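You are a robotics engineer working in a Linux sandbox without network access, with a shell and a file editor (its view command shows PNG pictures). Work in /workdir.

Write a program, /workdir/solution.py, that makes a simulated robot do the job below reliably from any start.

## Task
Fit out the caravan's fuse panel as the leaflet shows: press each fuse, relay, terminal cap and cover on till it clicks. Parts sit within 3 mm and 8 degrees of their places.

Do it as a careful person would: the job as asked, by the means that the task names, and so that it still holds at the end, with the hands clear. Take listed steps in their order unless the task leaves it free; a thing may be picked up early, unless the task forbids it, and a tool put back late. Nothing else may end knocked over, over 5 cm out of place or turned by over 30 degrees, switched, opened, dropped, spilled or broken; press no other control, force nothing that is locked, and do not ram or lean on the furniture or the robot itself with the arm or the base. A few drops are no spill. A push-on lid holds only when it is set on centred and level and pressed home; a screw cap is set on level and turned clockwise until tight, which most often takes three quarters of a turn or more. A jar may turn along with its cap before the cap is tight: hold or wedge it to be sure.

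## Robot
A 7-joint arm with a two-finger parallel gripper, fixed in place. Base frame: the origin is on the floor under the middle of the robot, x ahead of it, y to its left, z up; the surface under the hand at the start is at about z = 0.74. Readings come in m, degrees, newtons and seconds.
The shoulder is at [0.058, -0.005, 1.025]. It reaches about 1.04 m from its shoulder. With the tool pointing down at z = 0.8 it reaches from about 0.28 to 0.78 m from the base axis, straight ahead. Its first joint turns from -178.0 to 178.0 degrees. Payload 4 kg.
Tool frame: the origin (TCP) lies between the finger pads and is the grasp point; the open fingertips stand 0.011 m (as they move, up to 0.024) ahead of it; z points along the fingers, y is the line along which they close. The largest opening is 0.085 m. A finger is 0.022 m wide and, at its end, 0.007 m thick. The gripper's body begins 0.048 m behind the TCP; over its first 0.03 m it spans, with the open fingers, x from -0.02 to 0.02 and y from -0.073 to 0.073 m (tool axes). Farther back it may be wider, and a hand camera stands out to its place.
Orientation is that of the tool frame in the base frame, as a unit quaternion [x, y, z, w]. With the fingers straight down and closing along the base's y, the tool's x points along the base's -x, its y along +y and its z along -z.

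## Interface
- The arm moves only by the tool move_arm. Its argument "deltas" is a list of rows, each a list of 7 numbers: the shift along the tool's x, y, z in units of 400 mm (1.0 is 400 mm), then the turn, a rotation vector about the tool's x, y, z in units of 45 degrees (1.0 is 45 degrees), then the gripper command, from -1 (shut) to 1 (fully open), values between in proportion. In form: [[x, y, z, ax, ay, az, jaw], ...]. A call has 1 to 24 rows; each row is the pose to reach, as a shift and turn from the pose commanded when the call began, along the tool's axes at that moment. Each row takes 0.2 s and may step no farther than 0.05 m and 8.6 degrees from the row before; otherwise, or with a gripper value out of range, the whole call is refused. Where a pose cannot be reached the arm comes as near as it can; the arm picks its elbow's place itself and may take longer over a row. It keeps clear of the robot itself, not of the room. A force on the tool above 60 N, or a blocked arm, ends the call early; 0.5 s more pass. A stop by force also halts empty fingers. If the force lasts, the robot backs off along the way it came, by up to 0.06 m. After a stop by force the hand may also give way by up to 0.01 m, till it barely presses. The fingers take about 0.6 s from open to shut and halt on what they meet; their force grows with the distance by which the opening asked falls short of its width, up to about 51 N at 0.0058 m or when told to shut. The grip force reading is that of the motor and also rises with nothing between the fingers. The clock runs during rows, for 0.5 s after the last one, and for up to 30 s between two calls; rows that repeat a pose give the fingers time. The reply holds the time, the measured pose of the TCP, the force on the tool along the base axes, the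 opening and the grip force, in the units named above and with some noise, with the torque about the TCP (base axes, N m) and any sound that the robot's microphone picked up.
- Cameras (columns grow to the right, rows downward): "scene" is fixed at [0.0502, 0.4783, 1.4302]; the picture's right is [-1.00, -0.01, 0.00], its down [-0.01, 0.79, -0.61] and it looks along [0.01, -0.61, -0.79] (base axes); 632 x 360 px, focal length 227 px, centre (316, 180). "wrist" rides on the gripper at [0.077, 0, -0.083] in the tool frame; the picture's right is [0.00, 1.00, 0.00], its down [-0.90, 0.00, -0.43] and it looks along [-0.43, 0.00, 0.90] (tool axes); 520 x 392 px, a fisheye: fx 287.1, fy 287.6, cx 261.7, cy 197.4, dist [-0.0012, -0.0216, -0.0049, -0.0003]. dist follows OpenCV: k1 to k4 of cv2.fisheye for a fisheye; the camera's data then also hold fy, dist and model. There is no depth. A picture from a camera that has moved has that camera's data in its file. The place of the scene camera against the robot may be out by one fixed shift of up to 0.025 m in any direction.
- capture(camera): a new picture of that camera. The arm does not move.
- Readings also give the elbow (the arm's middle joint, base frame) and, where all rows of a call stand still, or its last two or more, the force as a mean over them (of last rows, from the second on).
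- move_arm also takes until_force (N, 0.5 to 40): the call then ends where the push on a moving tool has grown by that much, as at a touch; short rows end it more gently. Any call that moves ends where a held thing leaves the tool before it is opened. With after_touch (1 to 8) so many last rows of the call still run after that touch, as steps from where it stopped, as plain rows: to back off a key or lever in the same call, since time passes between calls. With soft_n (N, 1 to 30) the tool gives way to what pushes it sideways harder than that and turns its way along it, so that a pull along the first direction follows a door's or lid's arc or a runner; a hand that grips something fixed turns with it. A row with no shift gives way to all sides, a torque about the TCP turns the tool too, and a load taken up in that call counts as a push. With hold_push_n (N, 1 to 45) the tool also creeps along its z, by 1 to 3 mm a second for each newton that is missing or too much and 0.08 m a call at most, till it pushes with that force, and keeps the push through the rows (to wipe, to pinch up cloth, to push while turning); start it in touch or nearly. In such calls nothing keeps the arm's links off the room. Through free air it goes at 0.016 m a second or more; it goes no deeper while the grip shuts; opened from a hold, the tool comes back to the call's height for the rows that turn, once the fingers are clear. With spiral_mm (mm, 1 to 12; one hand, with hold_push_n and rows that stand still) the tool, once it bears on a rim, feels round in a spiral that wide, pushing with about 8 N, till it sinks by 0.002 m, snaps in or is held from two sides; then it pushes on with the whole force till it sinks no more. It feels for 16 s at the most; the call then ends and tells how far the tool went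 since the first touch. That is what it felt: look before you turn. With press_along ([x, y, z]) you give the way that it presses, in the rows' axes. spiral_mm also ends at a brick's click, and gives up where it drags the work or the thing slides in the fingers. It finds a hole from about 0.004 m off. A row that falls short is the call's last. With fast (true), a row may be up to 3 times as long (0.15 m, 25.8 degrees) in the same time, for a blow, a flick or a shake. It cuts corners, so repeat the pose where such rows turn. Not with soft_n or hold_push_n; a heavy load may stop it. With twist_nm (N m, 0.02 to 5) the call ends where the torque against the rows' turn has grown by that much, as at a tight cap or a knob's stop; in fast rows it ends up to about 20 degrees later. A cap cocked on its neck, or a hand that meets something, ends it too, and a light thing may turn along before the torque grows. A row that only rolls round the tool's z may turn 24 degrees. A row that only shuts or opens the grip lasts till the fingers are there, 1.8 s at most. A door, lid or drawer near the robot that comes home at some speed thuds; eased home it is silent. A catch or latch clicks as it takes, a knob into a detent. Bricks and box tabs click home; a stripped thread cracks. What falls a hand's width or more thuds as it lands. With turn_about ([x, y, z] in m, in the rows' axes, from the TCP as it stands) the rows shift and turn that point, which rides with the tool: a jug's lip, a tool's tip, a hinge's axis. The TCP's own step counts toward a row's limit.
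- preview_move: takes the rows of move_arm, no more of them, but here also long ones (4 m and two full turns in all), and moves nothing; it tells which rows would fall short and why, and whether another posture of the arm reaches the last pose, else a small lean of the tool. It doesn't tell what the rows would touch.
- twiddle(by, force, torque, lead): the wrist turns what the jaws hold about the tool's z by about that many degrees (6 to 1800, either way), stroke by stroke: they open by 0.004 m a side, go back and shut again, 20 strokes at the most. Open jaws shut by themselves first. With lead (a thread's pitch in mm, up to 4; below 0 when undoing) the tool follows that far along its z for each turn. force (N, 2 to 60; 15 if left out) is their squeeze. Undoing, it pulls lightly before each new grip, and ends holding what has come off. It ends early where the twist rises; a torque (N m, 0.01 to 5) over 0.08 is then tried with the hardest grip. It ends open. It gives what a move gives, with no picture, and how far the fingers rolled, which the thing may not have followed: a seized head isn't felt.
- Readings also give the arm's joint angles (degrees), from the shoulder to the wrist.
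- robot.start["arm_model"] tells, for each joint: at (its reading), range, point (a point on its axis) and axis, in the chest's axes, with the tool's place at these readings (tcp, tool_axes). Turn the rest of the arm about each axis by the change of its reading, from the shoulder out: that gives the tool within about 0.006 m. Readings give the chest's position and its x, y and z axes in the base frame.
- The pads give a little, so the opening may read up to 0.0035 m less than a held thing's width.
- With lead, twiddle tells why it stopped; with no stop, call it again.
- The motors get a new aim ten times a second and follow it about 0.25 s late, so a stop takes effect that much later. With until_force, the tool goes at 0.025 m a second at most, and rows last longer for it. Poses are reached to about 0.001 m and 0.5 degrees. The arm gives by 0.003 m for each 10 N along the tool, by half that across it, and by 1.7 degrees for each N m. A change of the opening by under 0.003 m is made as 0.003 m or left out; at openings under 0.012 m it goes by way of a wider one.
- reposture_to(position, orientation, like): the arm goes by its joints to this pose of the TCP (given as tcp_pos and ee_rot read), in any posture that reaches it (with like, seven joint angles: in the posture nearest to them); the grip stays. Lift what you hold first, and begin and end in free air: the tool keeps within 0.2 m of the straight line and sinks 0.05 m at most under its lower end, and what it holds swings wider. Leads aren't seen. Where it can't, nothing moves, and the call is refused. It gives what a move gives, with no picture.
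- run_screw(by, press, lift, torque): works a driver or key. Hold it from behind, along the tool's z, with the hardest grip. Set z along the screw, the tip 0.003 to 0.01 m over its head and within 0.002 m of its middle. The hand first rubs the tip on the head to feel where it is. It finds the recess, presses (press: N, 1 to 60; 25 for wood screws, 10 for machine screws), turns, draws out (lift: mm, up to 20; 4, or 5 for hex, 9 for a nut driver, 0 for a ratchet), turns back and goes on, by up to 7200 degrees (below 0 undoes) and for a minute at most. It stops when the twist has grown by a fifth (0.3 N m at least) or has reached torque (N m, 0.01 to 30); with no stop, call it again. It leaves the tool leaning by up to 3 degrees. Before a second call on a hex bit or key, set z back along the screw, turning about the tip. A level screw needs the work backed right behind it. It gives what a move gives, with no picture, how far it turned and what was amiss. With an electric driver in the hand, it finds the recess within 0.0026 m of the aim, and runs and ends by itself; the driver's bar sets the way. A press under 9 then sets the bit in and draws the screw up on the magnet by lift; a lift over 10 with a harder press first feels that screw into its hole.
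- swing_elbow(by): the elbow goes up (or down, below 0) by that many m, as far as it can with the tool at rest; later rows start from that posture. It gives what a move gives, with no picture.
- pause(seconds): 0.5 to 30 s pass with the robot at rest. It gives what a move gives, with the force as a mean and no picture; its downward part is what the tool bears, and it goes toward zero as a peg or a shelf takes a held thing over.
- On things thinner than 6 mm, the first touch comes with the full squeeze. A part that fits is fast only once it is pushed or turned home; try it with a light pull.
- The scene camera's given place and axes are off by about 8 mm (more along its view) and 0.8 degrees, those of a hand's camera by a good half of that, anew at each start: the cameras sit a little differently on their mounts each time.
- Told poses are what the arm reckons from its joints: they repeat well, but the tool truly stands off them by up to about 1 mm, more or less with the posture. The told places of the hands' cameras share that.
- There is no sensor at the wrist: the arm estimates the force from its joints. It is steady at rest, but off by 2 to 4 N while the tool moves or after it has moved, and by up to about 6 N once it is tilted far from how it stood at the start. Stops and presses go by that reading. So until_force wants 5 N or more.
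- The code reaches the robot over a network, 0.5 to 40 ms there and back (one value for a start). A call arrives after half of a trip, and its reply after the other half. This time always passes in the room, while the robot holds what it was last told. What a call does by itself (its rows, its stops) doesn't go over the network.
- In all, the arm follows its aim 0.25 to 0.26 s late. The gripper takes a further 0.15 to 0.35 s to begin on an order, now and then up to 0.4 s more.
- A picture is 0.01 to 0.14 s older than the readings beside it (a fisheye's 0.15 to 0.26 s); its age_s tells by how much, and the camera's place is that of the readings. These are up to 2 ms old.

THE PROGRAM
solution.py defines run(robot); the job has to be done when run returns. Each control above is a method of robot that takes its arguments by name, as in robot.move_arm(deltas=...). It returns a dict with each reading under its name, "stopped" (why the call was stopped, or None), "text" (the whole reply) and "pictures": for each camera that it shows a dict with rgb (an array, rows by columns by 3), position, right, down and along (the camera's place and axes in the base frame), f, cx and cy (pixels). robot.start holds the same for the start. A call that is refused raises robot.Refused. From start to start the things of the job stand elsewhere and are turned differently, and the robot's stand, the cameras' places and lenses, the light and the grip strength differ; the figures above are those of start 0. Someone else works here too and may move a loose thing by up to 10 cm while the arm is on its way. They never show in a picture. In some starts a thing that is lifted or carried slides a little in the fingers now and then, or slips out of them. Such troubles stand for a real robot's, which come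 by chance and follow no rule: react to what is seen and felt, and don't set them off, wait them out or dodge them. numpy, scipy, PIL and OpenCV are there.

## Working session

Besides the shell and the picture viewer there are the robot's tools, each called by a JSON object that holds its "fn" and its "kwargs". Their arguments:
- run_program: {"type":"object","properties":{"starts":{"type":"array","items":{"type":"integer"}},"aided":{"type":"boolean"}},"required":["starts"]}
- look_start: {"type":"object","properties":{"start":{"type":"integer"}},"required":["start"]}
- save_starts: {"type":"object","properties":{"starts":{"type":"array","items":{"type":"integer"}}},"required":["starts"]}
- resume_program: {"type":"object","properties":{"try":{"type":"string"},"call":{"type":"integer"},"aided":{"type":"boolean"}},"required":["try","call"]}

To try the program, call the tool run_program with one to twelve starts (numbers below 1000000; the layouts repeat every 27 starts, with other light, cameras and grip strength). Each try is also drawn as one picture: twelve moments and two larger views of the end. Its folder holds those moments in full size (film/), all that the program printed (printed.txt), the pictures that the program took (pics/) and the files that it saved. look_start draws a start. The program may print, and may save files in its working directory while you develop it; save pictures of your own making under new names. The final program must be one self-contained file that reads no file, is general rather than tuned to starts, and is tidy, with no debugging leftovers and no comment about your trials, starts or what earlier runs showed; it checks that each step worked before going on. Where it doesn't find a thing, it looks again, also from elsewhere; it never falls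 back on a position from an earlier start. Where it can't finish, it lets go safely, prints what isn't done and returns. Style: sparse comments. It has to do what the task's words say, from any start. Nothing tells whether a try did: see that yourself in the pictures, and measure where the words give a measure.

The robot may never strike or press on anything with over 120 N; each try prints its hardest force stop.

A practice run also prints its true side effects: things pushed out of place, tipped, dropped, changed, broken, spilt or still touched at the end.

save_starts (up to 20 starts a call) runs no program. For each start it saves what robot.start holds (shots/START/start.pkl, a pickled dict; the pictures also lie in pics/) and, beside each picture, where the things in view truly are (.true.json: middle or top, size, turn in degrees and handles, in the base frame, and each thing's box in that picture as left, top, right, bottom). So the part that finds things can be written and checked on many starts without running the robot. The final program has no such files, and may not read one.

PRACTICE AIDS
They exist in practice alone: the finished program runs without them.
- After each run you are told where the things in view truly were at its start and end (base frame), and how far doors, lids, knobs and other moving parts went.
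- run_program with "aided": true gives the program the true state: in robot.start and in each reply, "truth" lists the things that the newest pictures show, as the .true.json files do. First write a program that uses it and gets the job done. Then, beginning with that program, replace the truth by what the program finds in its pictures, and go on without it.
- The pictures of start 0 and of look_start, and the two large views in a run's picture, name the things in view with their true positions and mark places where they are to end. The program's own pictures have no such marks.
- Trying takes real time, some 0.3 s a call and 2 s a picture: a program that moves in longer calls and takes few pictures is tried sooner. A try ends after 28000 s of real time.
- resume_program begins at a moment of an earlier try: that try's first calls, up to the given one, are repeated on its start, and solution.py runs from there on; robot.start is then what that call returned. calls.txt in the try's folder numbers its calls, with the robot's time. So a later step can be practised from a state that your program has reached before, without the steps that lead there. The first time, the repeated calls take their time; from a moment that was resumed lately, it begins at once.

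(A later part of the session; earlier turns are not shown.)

View /workdir/v/a.png

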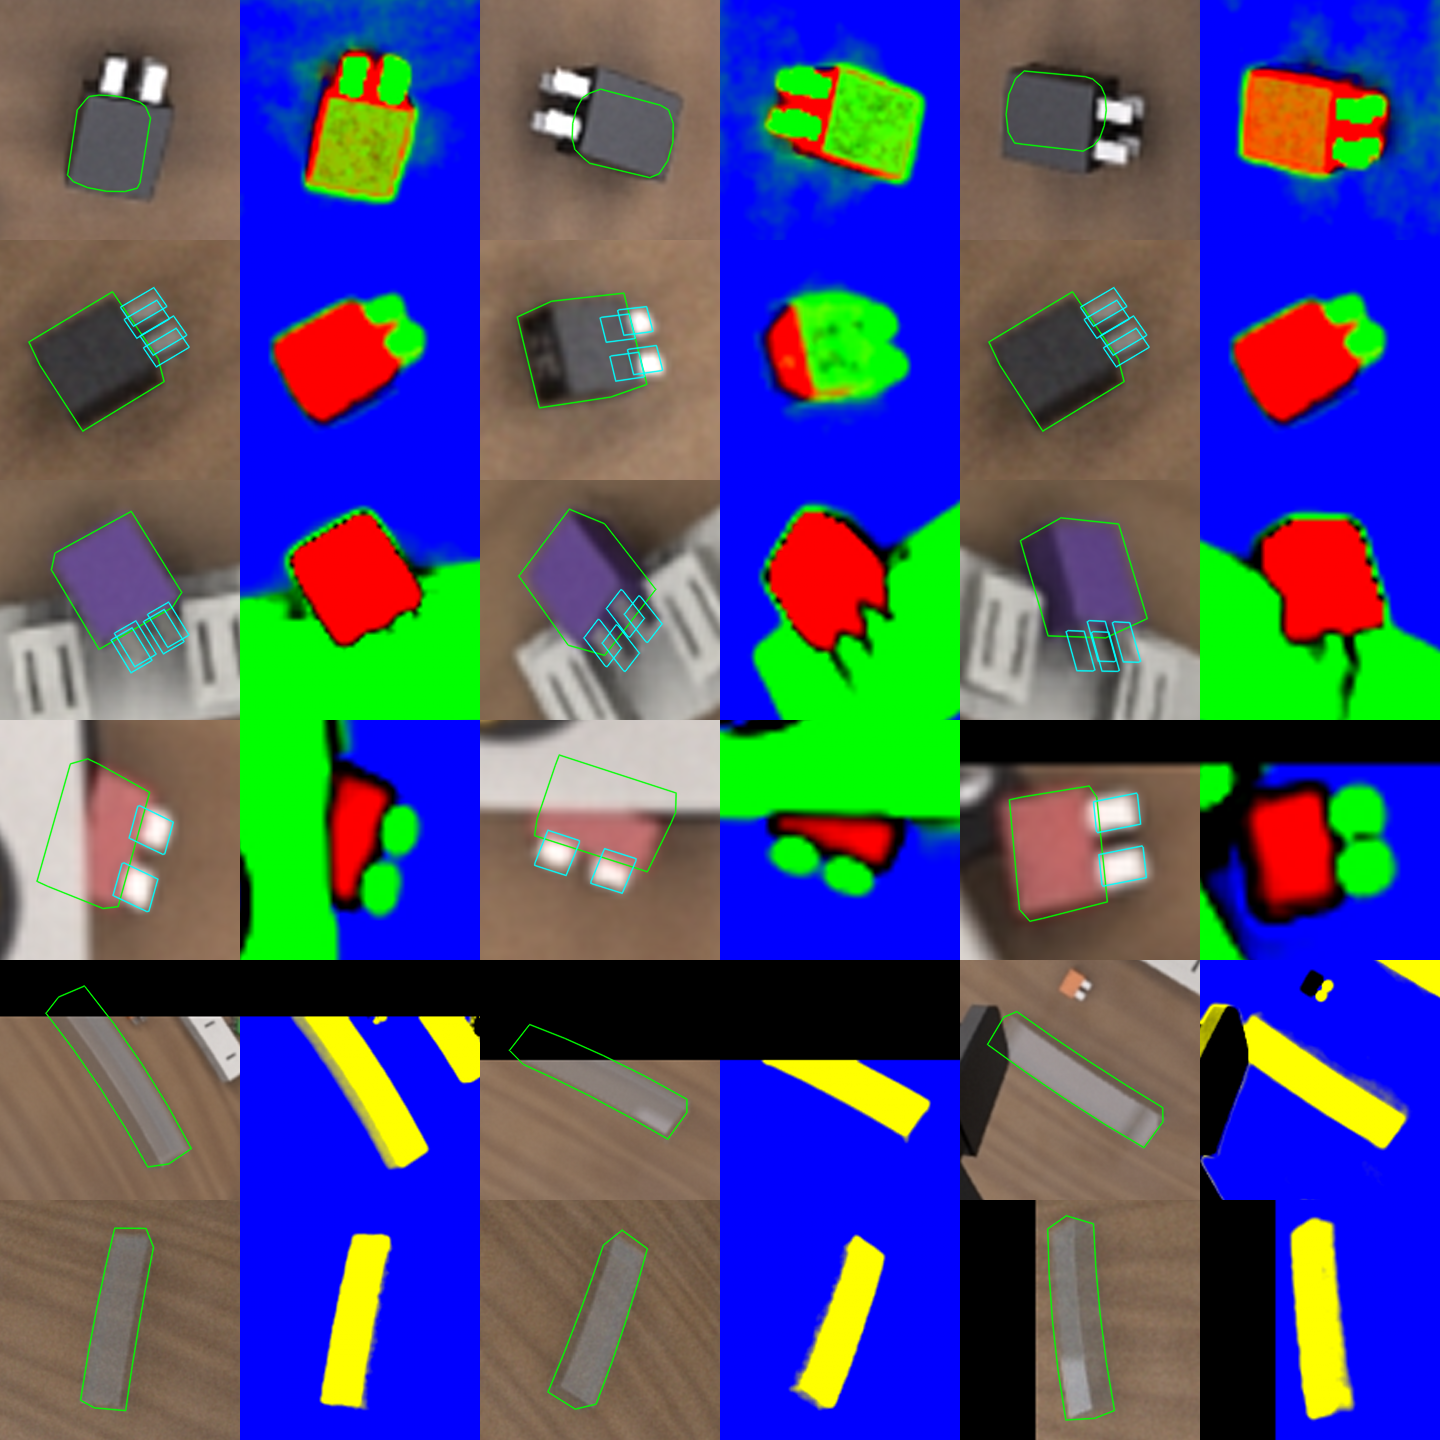

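```bash
cd /workdir && ls && cat build.py && cat src/00_geometry.py src/10_arm.py
```

```text
Q0.pkl
ba.py
ba2.py
build.py
cal0.npy
cal0.pkl
crop.py
dev0.py
dv.py
e1.py
e2.py
e3.py
e4.py
e5.py
e6.py
e7.py
e8.py
e9.py
hv.py
lib.py
lst.py
mont.py
obs.npy
or1.py
pics
runs
shots
solution.py
src
start0
sv.py
t1.py
t2.py
t3.py
v
x1.py
x2.py
x3.py
zoom.py
import sys,glob,re
args=sys.argv[1:]; final='--final' in args; extra=[a for a in args if a.endswith('.py')]
out='lib.py' if '--lib' in args else 'solution.py'
fs=sorted(glob.glob('src/[0-9][0-9]_*.py'))+extra
t='\n\n'.join(open(f).read().strip('\n')+'\n' for f in fs)
if final: t=''.join(l for l in t.splitlines(True) if not l.rstrip().endswith('# DBG'))
open(out,'w').write(t); compile(t,out,'exec')
if out!='lib.py' and not final: open('lib.py','w').write('\n\n'.join(open(f).read().strip('\n')+'\n' for f in fs if f not in extra))
"""Fit out the caravan's fuse panel in the leaflet's order: fuses, relays, terminal caps, covers."""
import itertools
import pickle  # DBG
import time

import cv2
import numpy as np
from scipy.optimize import least_squares
from scipy.spatial import ConvexHull
from scipy.spatial.transform import Rotation

MM = 1e-3
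UP = np.array([0.0, 0.0, 1.0])
DOWNWARD = np.diag([1.0, -1.0, -1.0])
LOG = []  # DBG
def log(*a): LOG.append(' '.join(np.array2string(x, precision=4, suppress_small=True, max_line_width=200) if isinstance(x, np.ndarray) else f'{x:.4g}' if isinstance(x, float) else str(x) for x in a)); (print(LOG[-1]) if __name__ == 'lib' else open('log.txt', 'a').write(LOG[-1] + '\n'))  # DBG


class Trouble(Exception):
    """A step did not work out."""


def unit(v):
    v = np.asarray(v, float)
    return v / np.maximum(np.linalg.norm(v, axis=-1, keepdims=True), 1e-12)


def wrap(degrees, period=360):
    return (degrees + period / 2) % period - period / 2


def heading(v):
    return np.degrees(np.arctan2(v[..., 1], v[..., 0]))


def bearing(degrees):
    return np.array([np.cos(np.radians(degrees)), np.sin(np.radians(degrees)), 0.0])


def angle_between(a, b):
    return np.degrees(np.arccos(np.clip(np.sum(unit(a) * unit(b), axis=-1), -1, 1)))


def turn(x=0.0, y=0.0, z=0.0):
    return cv2.Rodrigues(np.radians([float(x), float(y), float(z)]))[0]


def turn_vector(R):
    return Rotation.from_matrix(R).as_rotvec(degrees=True)


def frame(p=(0, 0, 0), R=np.eye(3)):
    T = np.eye(4)
    T[:3, :3], T[:3, 3] = R, p
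    return T


def inverse(T):
    return frame(-T[:3, :3].T @ T[:3, 3], T[:3, :3].T)


def apply(T, points):
    return np.asarray(points) @ T[:3, :3].T + T[:3, 3]


def shifted(T, by):
    return frame(T[:3, 3] + by, T[:3, :3])


def raised_to(T, z):
    return frame([T[0, 3], T[1, 3], z], T[:3, :3])


def nudged(T, step):
    """T moved by six numbers along its own axes: millimetres, then degrees."""
    return T @ frame(np.asarray(step[:3]) * MM, turn(*step[3:]))


def hand_axes(twist, lean=0.0, toward=0.0):
    """Tool axes: fingers down with the camera at bearing `twist`, then swung by `lean` toward a bearing."""
    return turn(*(lean * bearing(toward - 90))) @ turn(z=twist) @ DOWNWARD


def swing_and_twist(R):
    swing = unit(np.cross(-UP, R[:, 2])) * angle_between(-UP, R[:, 2])
    return swing, heading(turn(*-swing) @ R[:, 0])


def box(x, y, z):
    """A box from three ranges in millimetres, as its low and high corner."""
    return np.array([x, y, z], float).T * MM


def span(middle, size):
    return middle - size / 2, middle + size / 2


def corners(b):
    return np.array(list(itertools.product(*b.T)))


def box_distance(b, points):
    d = np.abs(points - b.mean(0)) - (b[1] - b[0]) / 2
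    return np.linalg.norm(np.maximum(d, 0), axis=-1) + np.minimum(d.max(-1), 0)


def box_blocks(b, points, eye, margin=0.15 * MM):
    """Which of the points are hidden from the eye by the box."""
    d = eye - points
    d = np.where(np.abs(d) < 1e-9, 1e-9, d)
    low, high = (b[0] + margin - points) / d, (b[1] - margin - points) / d
    enter, leave = np.minimum(low, high).max(-1), np.maximum(low, high).min(-1)
    return (enter < leave) & (leave > 0) & (enter < 1)


def box_skin(b, pitch):
    axes = [np.linspace(low, high, int(np.ceil((high - low) / pitch)) + 1) for low, high in b.T]
    points = np.stack(np.meshgrid(*axes), -1).reshape(-1, 3)
    return points[box_distance(b, points) > -1e-9]
FULL_OPENING = 0.085
PAD_HALF_WIDTH = 0.011


def fingertip(opening):
    """How far the fingertips stand ahead of the TCP."""
    return np.interp(opening, np.array([0, 10, 19, 30, 43, 60, 85]) * MM,
                     np.array([24.1, 24.4, 24.3, 23.7, 22.2, 18.8, 11.0]) * MM)


def finger_boxes(opening):
    gap, tip = opening / MM / 2, fingertip(opening) / MM
    right = [box((-11, 11), (gap, gap + 7), (tip - 38, tip)),
             box((-8, 8), (gap + 7, gap + 12.5), (tip - 38, tip - 7)),
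             box((-14, 14), (gap, gap + 29), (tip - 48, tip - 35)),
             box((-20, 20), (0, (gap + 29 + 70) / 2), (-48, tip - 45))]
    return right + [np.sort(b * [1, -1, 1], axis=0) for b in right]


HAND_BOXES = [box((-21, 21), (-73, 73), (-90, -46)),
              box((-38, 38), (-42, 42), (-145, -78)),
              box((-57, -30), (-24, 24), (-130, -88)),
              box((40, 104), (-21, 21), (-128, -78)),
              box((30, 86), (-49, 49), (-190, -118)),
              box((-46, 46), (-46, 46), (-355, -145))]


class Arm:
    """The arm with its gripper; keeps track of the commanded pose, from which rows are counted."""

    def __init__(self, robot):
        self.robot = robot
        model = robot.start['arm_model']
        points, axes = np.array(model['point']) + robot.start['chest position'], np.array(model['axis'])
        self.shoulder = np.array([*points[0, :2], points[1, 2]])
        self.upper_arm = abs((points[3] - points[1]) @ axes[2])
        self.forearm = abs((points[5] - points[3]) @ axes[4])
        self.hand = abs((np.array(model['tcp']) + robot.start['chest position'] - points[5]) @ axes[6])
        self.limits = np.array(model['range'])
        self.clicks = 0
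        self.read(robot.start)
        self.aim = self.pose
        self.asked_opening = min(self.opening, FULL_OPENING)

    def read(self, reply):
        self.reply = reply
        self.pose = frame(reply['tcp_pos'], Rotation.from_quat(reply['ee_rot']).as_matrix())
        self.force = np.array(reply.get('mean force', reply['wrist_force']))
        self.opening, self.joints = reply['grip_width'], np.array(reply['joint angles'])
        self.clicks += any(word in str(reply.get('heard', '')) for word in ('snap', 'click'))
        log(f"    t{reply['time_s']} {reply['tcp_pos']} F{reply['wrist_force']} w{self.opening} g{reply['grip_force']} q{np.round(self.joints).astype(int).tolist()} {reply.get('heard', '')} {(reply['stopped'] or '')[:70]}")  # DBG

    def posture(self, T):
        """Joint angles with the elbow straight up (None if out of reach), and the elbow's place."""
        line = T[:3, 3] - self.hand * T[:3, 2] - self.shoulder
        a, b, d = self.upper_arm, self.forearm, np.linalg.norm(line)
        if not abs(a - b) < d < a + b:
            return None, None
        swivel = heading(line)
        bend = np.degrees(np.arccos((d * d - a * a - b * b) / (2 * a * b)))
        pitch = angle_between(line, UP) - np.degrees(np.arccos((a * a + d * d - b * b) / (2 * a * d)))
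        M = (turn(z=swivel) @ turn(y=pitch + bend)).T @ T[:3, :3] * [-1, -1, 1]
        wrist = np.degrees([-np.arctan2(M[1, 2], M[0, 2]), np.arccos(np.clip(M[2, 2], -1, 1)),
                            -np.arctan2(M[2, 1], -M[2, 0])])
        elbow = self.shoulder + a * turn(z=swivel) @ turn(y=pitch) @ UP
        return np.array([swivel, pitch, 0, bend, *wrist]), elbow

    def roll(self, T):
        """The hand's twist counted from the camera facing outward, which is the middle of the last joint's range."""
        return wrap(swing_and_twist(T[:3, :3])[1] - heading(T[:3, 3] - self.shoulder))

    def ease(self, T):
        """Degrees left before a joint's end or a singular posture; below zero the pose is not used."""
        q, _ = self.posture(T)
        if q is None:
            return -90.0
        roll = self.roll(T)
        last_joint = roll + 0.6 * wrap(q[6] - roll)  # the elbow takes over a share of the turn
        return min(q[3] - 16, self.limits[3, 1] - 4 - q[3], 80 - abs(q[4]), q[5] - 10,
                   self.limits[5, 1] - 8 - q[5], 162 - max(abs(roll), abs(last_joint)))

    def between(self, A, B, step):
        """Poses from A to B; the hand rolls the way that keeps the last joint off its ends."""
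        (swing_a, twist_a), (swing_b, twist_b) = swing_and_twist(A[:3, :3]), swing_and_twist(B[:3, :3])
        spin = wrap(twist_b - twist_a)
        if abs(spin) > 20:
            spin = self.roll(B) - self.roll(A) + wrap(heading(B[:3, 3] - self.shoulder) - heading(A[:3, 3] - self.shoulder))
        turned = np.linalg.norm([*(swing_b - swing_a), spin]) * (1 + 0.1 * np.linalg.norm(swing_a + swing_b) / 90)
        n = int(np.ceil(max(np.linalg.norm(B[:3, 3] - A[:3, 3]) / step, turned / 8, 1)))
        return [frame(A[:3, 3] + k * (B[:3, 3] - A[:3, 3]),
                      turn(*(swing_a + k * (swing_b - swing_a))) @ hand_axes(twist_a + k * spin))
                for k in np.arange(1, n + 1) / n]

    def send(self, poses, **options):
        """Runs the poses as rows. Returns False if a call ended early."""
        jaw = float(np.clip(2 * self.asked_opening / FULL_OPENING - 1, -1, 1))
        for first in range(0, len(poses), 24):
            chunk = poses[first:first + 24]
            steps = [inverse(self.aim) @ T for T in chunk]
            rows = [[*map(float, S[:3, 3] / 0.4), *map(float, turn_vector(S[:3, :3]) / 45), jaw] for S in steps]
            try:
                self.read(self.robot.move_arm(deltas=rows, **options))
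            except self.robot.Refused as refusal:
                raise Trouble(f'a move was refused ({refusal})')
            self.aim = chunk[-1]
            if self.reply['stopped'] or 'short' in self.reply['text']:
                log('    ended early:', self.reply['text'].split('elbow:')[1].split('chest pos')[0][24:300].replace('\n', ' '))  # DBG
                self.aim = self.pose
                return False
        return True

    def path(self, targets, step):
        poses = [self.aim]
        for T in targets:
            poses += self.between(poses[-1], T, step)
        return poses[1:]

    def lag(self):
        return self.pose[:3, 3] - self.aim[:3, 3]

    def move(self, *targets, step=0.045, opening=None, **options):
        """A move that may meet something."""
        if opening is not None:
            self.asked_opening = opening
        return self.send(self.path(targets, step), **options)

    def go(self, *targets, step=0.045, opening=None):
        """A move through free air. Returns whether the tool got there."""
        start = self.aim
        self.move(*targets, step=step, opening=opening)
        error = inverse(targets[-1]) @ self.pose
        shift, twist = error[:3, 3] / MM, turn_vector(error[:3, :3])
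        if np.linalg.norm(shift) > 3 or np.linalg.norm(twist) > 2:
            log('    missed by', np.round(shift, 1), np.round(twist, 1))  # DBG
            if np.linalg.norm(self.force) < 7:
                self.aim = self.pose
            return False
        if np.linalg.norm(targets[-1][:3, 3] - start[:3, 3]) > 0.01:
            self.aim = nudged(self.aim, 0.25 * np.r_[shift, twist])
        return True

    def grip(self, opening):
        self.asked_opening = opening
        self.send([self.aim])
        return self.opening

    def reposture(self, T):
        q, _ = self.posture(T)
        try:
            self.read(self.robot.reposture_to(
                position=[float(v) for v in T[:3, 3]],
                orientation=[float(v) for v in Rotation.from_matrix(T[:3, :3]).as_quat()],
                like=None if q is None else [float(v) for v in np.clip(q, *self.limits.T)]))
        except self.robot.Refused as refusal:
            raise Trouble(f'a change of posture was refused ({refusal})')
        arrived = np.linalg.norm(self.pose[:3, 3] - T[:3, 3]) < 0.003
        self.aim = T if arrived else self.pose
        return arrived

    def raise_elbow(self):
        """Brings the elbow back up where it has drifted to the side."""
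        if abs(self.joints[2]) > 40:
            try:
                self.read(self.robot.swing_elbow(by=0.3))
            except self.robot.Refused:
                pass
```

```bash
cd /workdir && cat src/20_camera.py src/25_paint.py src/30_panel.py
```

```text
class View:
    """A wrist picture with the camera's place, corrected by how the camera sits on its mount."""

    def __init__(self, picture, tool, opening, mount):
        self.rgb = picture['rgb'].astype(np.float32)
        self.focal = np.array([picture['f'], picture.get('fy', picture['f'])])
        self.centre = np.array([picture['cx'], picture['cy']])
        self.dist = np.array(picture['dist'])
        axes = np.array([picture['right'], picture['down'], picture['along']]).T
        self.told = frame(picture['position'], Rotation.from_matrix(axes).as_matrix())
        self.tool, self.opening = tool, opening
        self.remount(mount)

    def remount(self, mount):
        self.pose = nudged(self.told, mount)
        self.eye = self.pose[:3, 3]
        height, width = self.rgb.shape[:2]
        rows, columns = np.mgrid[:height, :width]
        self.lens = np.hypot(columns - self.centre[0], rows - self.centre[1]) < 0.97 * self.focal[0]
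        self.lens[:2] = self.lens[-2:] = self.lens[:, :2] = self.lens[:, -2:] = False
        hand = [apply(self.tool, box_skin(b, 0.012)) for b in finger_boxes(self.opening) + HAND_BOXES[:1]]
        self.clear = (self.lens & ~self.covered(hand, 2 if np.any(mount) else 15)).astype(np.float32)

    def covered(self, clouds, margin):
        """The pixels that convex point clouds cover, with a margin."""
        mask = np.zeros(self.rgb.shape[:2], np.uint8)
        for points in clouds:
            points = points[angle_between(points - self.eye, self.pose[:3, 2]) < 80]
            if len(points) > 2:
                outline = cv2.convexHull(self.project(points).astype(np.float32))
                cv2.fillConvexPoly(mask, np.round(outline * 8).astype(np.int32), 1, shift=3)
        return cv2.dilate(mask, cv2.getStructuringElement(cv2.MORPH_ELLIPSE, (2 * margin + 1,) * 2)) > 0

    def project(self, points, pose=None):
        pose = self.pose if pose is None else pose
        local = (points - pose[:3, 3]) @ pose[:3, :3]
        radius = np.hypot(local[..., 0], local[..., 1]) + 1e-12
        theta = np.minimum(np.arctan2(radius, local[..., 2]), 1.45)
        bent = theta * np.polyval([*self.dist[::-1], 1], theta * theta)
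        return local[..., :2] * (bent / radius)[..., None] * self.focal + self.centre

    def rays(self, pixels):
        xy = (np.asarray(pixels, float) - self.centre) / self.focal
        bent = np.linalg.norm(xy, axis=-1, keepdims=True) + 1e-12
        theta = bent
        for _ in range(6):
            theta = bent / np.polyval([*self.dist[::-1], 1], theta * theta)
        return np.concatenate([xy / bent * np.sin(theta), np.cos(theta)], -1) @ self.pose[:3, :3].T

    def on_level(self, pixels, z):
        rays = self.rays(pixels)
        return self.eye + rays * (z - self.eye[2]) / np.minimum(rays[..., 2:], -1e-3)

    def shows(self, points):
        return sample(self.clear, self.project(points)) > 0.99


def sample(image, pixels, mode=cv2.INTER_LINEAR):
    count = pixels.size // 2
    flat = np.zeros((count // 512 + 1, 512, 2), np.float32)
    flat.reshape(-1, 2)[:count] = pixels.reshape(-1, 2)
    values = cv2.remap(image, flat, None, mode, borderMode=cv2.BORDER_REPLICATE)
    return values.reshape(-1, *image.shape[2:])[:count].reshape(pixels.shape[:-1] + image.shape[2:])


def grid(middle, half, pitch):
    """Level points around a middle; columns run along x and rows along y."""
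    steps = np.arange(-round(half / pitch), round(half / pitch) + 1) * pitch
    x, y = np.meshgrid(steps, steps)
    return np.stack([x, y, 0 * x], -1) + middle


def find_edges(view, points, tangents, reach, darker=None):
    """Searches across each model edge for the picture's edge. Returns pixels, normals and contrasts."""
    pixels = view.project(points)
    along = unit(view.project(points + 0.2 * MM * tangents) - pixels)
    normals = along[:, ::-1] * [1, -1]
    if darker is not None:
        normals *= np.sign(np.sum(normals * (view.project(points + 0.2 * MM * darker) - pixels), -1, keepdims=True))
    offsets = np.arange(-reach - 1, reach + 1.01, 0.5)
    line = pixels[:, None] + offsets[:, None] * normals[:, None]
    profile = sum(sample(view.rgb, line + k * along[:, None], cv2.INTER_CUBIC) for k in (-1, 0, 1)) / 3
    slope = profile[:, 2:] - profile[:, :-2]
    strength = np.linalg.norm(slope, axis=-1) if darker is None else np.maximum(-slope.sum(-1), 0)
    before, here, after = strength[:, :-2], strength[:, 1:-1], strength[:, 2:]
    peaks = (here >= before) & (here >= after)
    best = np.argmax(peaks * np.sqrt(here) * np.exp(-(offsets[2:-2] / (reach + 0.5)) ** 2), 1)
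    pick = np.arange(len(best)), best
    offset = offsets[2:-2][best] + 0.25 * (before - after)[pick] / np.minimum((before - 2 * here + after)[pick], -1e-6)
    return pixels + np.clip(offset, -reach, reach)[:, None] * normals, normals, here[pick] * peaks[pick]


def soften(errors, scale):
    """Residuals whose squares grow only logarithmically, so that stray edges count little."""
    return np.sign(errors) * scale * np.sqrt(np.log1p((errors / scale) ** 2))
TABLE_RGB = np.array([150, 119, 96], np.float32)
HUES = {'red': (-2, 0.38), 'orange': (32, 0.36), 'yellow': (70, 0.38),
        'green': (138, 0.14), 'blue': (-116, 0.15), 'purple': (-65, 0.16)}


def ramp(values, zero, one):
    return np.clip((values - zero) / (one - zero), 0, 1)


def paint_maps(rgb):
    """For each paint, how surely each pixel has it. The picture is balanced so that the table has TABLE_RGB."""
    red, green, blue = cv2.split(cv2.GaussianBlur(rgb, (0, 0), 0.6))
    light = np.maximum(np.maximum(red, green), blue)
    a, b = (red - green) / (np.minimum(light, 150) + 30), (green - blue) / (np.minimum(light, 150) + 30)
    strengths = [a * np.cos(np.radians(hue)).item() + b * np.sin(np.radians(hue)).item() for hue, _ in HUES.values()]
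    strongest = np.maximum.reduce(strengths)
    maps = {colour: ramp(strength, least - 0.07, least + 0.07) * (strength >= strongest)
            for (colour, (_, least)), strength in zip(HUES.items(), strengths)}
    plain = 1 - np.maximum.reduce(list(maps.values()))
    warmth = cv2.GaussianBlur((0.8 * (red - green) + 0.6 * (green - blue)) / (light + 30), (0, 0), 0.6)
    neutral = plain * ramp(warmth, 0.185, 0.125)
    dark, bright = ramp(light, 115, 85), ramp(light - 600 * warmth, 125, 155)
    maps['black'] = np.minimum(dark, plain * ramp(warmth, 0.15, 0.09))
    maps['metal'] = neutral * ramp(light, 75, 105) * ramp(b, -0.1, -0.05) * ramp(a, -0.1, -0.05)
    maps['white'] = maps['metal'] * bright
    maps['clear'] = maps['metal']
    maps['table'] = (plain - neutral) * ramp(light, 225, 205) * ramp(np.abs(0.6 * a - 0.8 * b), 0.12, 0.07)
    return maps
# Panel axes: x along the fuse rows toward the relays, y toward the printed title, z up from the table.
PANEL_TOP, BLOCK_TOP, SOCKET_TOP, POST_TOP = 28.3, 35.5, 39.0, 47.0
FUSE_XS, ROW_YS, RELAY_YS = (-108, -82, -56, -30, -4), (30, -30), (44, 0, -44)
RELAY_X, POST_X = 52, 108
LABEL_RGB = {'red': (205, 50, 50), 'orange': (240, 125, 45), 'yellow': (240, 195, 45), 'green': (65, 150, 70),
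             'blue': (55, 100, 185), 'purple': (130, 80, 170), 'black': (60, 60, 62)}
ROW_COLOURS = (('red', 'orange', 'blue', 'red', 'yellow'), ('blue', 'green', 'orange', 'yellow', 'red'))
RELAY_COLOURS, CAP_COLOURS = ('black', 'purple', 'black'), ('red', 'black')
PANEL_BODY = box(span(0, 268), span(0, 140), (0, PANEL_TOP))
PANEL_TABS = [box(span(x, 16), span(0, 18), (0, 4)) for x in (-142, 142)]
PANEL_BLOCKS = ([box(span(-56, 130), span(y, 25), (PANEL_TOP, BLOCK_TOP)) for y in ROW_YS]
                + [box(span(RELAY_X, 17), span(y, 24), (PANEL_TOP, SOCKET_TOP)) for y in RELAY_YS])
PANEL_POSTS = [box(span(POST_X, 12), span(y, 12), (PANEL_TOP, POST_TOP)) for y in ROW_YS]


def rectangle(x, y, width, height, z):
    return np.array([[x + i * width / 2, y + j * height / 2, z] for i, j in ((-1, -1), (1, -1), (1, 1), (-1, 1))]) * MM


def circle(x, y, radius, z, n=24):
    return np.array([[x, y, z] + radius * bearing(a) for a in np.arange(n) * 360 / n]) * MM


PANEL_PRINT = ([(rectangle(x, y - 21, 22, 11, PANEL_TOP), colour)
                for y, row in zip(ROW_YS, ROW_COLOURS) for x, colour in zip(FUSE_XS, row)]
               + [(rectangle(RELAY_X + 20, y, 13, 28, PANEL_TOP), colour) for y, colour in zip(RELAY_YS, RELAY_COLOURS)]
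               + [(circle(POST_X, y, 15, PANEL_TOP), colour) for y, colour in zip(ROW_YS, CAP_COLOURS)])


def outline_points(polygons, pitch=3 * MM):
    points, tangents = [], []
    for polygon in polygons:
        for a, b in zip(polygon, np.roll(polygon, -1, 0)):
            n = max(1, int(np.linalg.norm(b - a) / pitch))
            points += [a + (b - a) * (k + 1) / (n + 1) for k in range(n)]
            tangents += [unit(b - a)] * n
    return np.array(points), np.array(tangents)


PRINT_POINTS, PRINT_TANGENTS = outline_points([polygon for polygon, _ in PANEL_PRINT])


def panel_template(yaw, pitch):
    """The panel from above on a table-coloured ground, and the mask of the panel with a rim."""
    size, fine = 2 * round(0.17 / pitch) + 1, 3
    image, mask = np.full((size * fine, size * fine, 3), (160, 115, 85), np.uint8), np.zeros((size, size), np.uint8)

    def pixels(polygon, scale):
        return np.round((((polygon @ turn(z=yaw).T)[:, :2] / pitch + size / 2) * scale - 0.5) * 16).astype(np.int32)

    cv2.fillConvexPoly(mask, pixels(rectangle(0, 0, 288, 160, 0), 1), 1, shift=4)
    cv2.fillConvexPoly(image, pixels(rectangle(0, 0, 268, 140, 0), fine), (225, 220, 215), shift=4)
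    for polygon, colour in PANEL_PRINT + [(corners(b)[[0, 4, 6, 2]], 'black') for b in PANEL_BLOCKS]:
        cv2.fillConvexPoly(image, pixels(polygon, fine), LABEL_RGB[colour], shift=4)
    return cv2.resize(image, (size, size), interpolation=cv2.INTER_AREA).astype(np.float32), mask.astype(np.float32)


def match_template(view, middle, half, pitch, yaws, template, least_seen=0.45):
    """Best correlation of a level template with the picture, over places and yaws: score, place and yaw."""
    points = grid(middle, half, pitch)
    pixels = view.project(points)
    seen = (sample(view.clear, pixels) > 0.99).astype(np.float32)
    blur = max(0.4, 0.4 * pitch * view.focal[0] / np.linalg.norm(view.eye - middle))
    image = sample(cv2.GaussianBlur(view.rgb, (0, 0), blur), pixels).min(-1) * seen
    best = -1.0, None, None

    def slide(a, b):
        return cv2.matchTemplate(a, b, cv2.TM_CCORR)

    for yaw in yaws:
        pattern, mask = template(yaw, pitch)
        pattern = pattern.min(-1) * mask
        n = np.maximum(slide(seen, mask), 1)
        sum_image, sum_pattern = slide(image, mask), slide(seen, pattern)
        spread = (np.maximum(slide(image * image, mask) - sum_image ** 2 / n, 50 * n)
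                  * np.maximum(slide(seen, pattern * pattern) - sum_pattern ** 2 / n, 50 * n))
        share = n / mask.sum()
        score = (slide(image, pattern) - sum_image * sum_pattern / n) / np.sqrt(spread)
        score *= (share > least_seen) * (0.8 + 0.2 * share)
        row, column = np.unravel_index(score.argmax(), score.shape)
        if score[row, column] > best[0]:
            best = score[row, column], points[row + len(mask) // 2, column + len(mask) // 2], yaw
    return best


def spot_panel(view, table, near=None):
    """The panel's pose as one picture shows it, or None."""
    z = table + PANEL_TOP * MM
    if near is None:
        middle = view.on_level(view.centre, z)
        score, place, yaw = match_template(view, middle, 0.65, 5 * MM, np.arange(0, 360, 6), panel_template)
        if score < 0.4:
            return None
    else:
        place, yaw = np.array([*near[:2, 3], z]), heading(near[:3, 0])
    score, place, yaw = match_template(view, place, 0.2, 1.5 * MM, yaw + np.arange(-4, 4.1), panel_template, 0.3)
    return frame([*place[:2], table], turn(z=yaw)) if score > 0.5 else None


def print_edges(view, panel, reach, obstacles=()):
    """Model points on the outlines of the panel's labels, with the picture's edges that belong to them."""
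    eye = apply(inverse(panel), view.eye)
    points = apply(panel, PRINT_POINTS)
    good = view.shows(points) & (angle_between(view.eye - points, UP) < 68)
    for b in PANEL_BLOCKS + PANEL_POSTS + list(obstacles):
        good &= ~box_blocks(b, PRINT_POINTS, eye, -0.9 * MM)
    tangents = PRINT_TANGENTS[good] @ panel[:3, :3].T
    pixels, normals, contrast = find_edges(view, points[good], tangents, reach, np.cross(UP, tangents))
    return PRINT_POINTS[good][contrast > 25], pixels[contrast > 25], normals[contrast > 25]


def refine_panel(view, panel, reaches=(4, 2, 1.5), obstacles=(), slack=(2, 2, 2, 0.1, 0.1, 0.3)):
    """The panel's pose that best fits one picture, with the edges used; None if too few fit."""
    start, step = panel, np.zeros(6)
    for reach in reaches:
        edges = points, pixels, normals = print_edges(view, panel, reach, obstacles)
        if len(points) < 40:
            return None, None

        def errors(step):
            return np.sum((view.project(apply(nudged(start, step), points)) - pixels) * normals, 1)

        step = least_squares(lambda s: np.r_[soften(errors(s), reach / 4), 0.5 * s / slack], step).x
        panel = nudged(start, step)
    return (panel, edges) if np.mean(np.abs(errors(step)) < 0.8) > 0.7 else (None, None)


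def calibrate(views, edges, panel, mount):
    """Fits the camera's seat on its mount and the panel's place to the label edges of several pictures."""
    def unpack(x):
        return x[:6], nudged(panel, [*x[6:8], 0, 0, 0, x[8]]), x[9], x[10:].reshape(-1, 6)

    def residuals(x):
        seat, pose, spread, sway = unpack(x)
        errors = [np.sum((view.project(apply(nudged(pose, off), points), nudged(view.told, seat)) - pixels) * normals, 1)
                  for view, (points, pixels, normals), off in zip(views, edges, sway)]
        return np.r_[soften(np.concatenate(errors) - spread, 0.5) / 0.6,
                     (sway / [0.4, 0.4, 0.4, 0.04, 0.04, 0.04]).ravel(), seat / [6, 6, 6, 0.6, 0.6, 0.6]]

    fit = least_squares(residuals, np.r_[mount, np.zeros(4 + 6 * len(views))])
    log('    calibrated', np.round(fit.x[:10], 2), np.round(fit.x[10:].reshape(-1, 6)[:, :3], 1).tolist(), np.median(np.abs(fit.fun)))  # DBG
    return unpack(fit.x)[:2]
```

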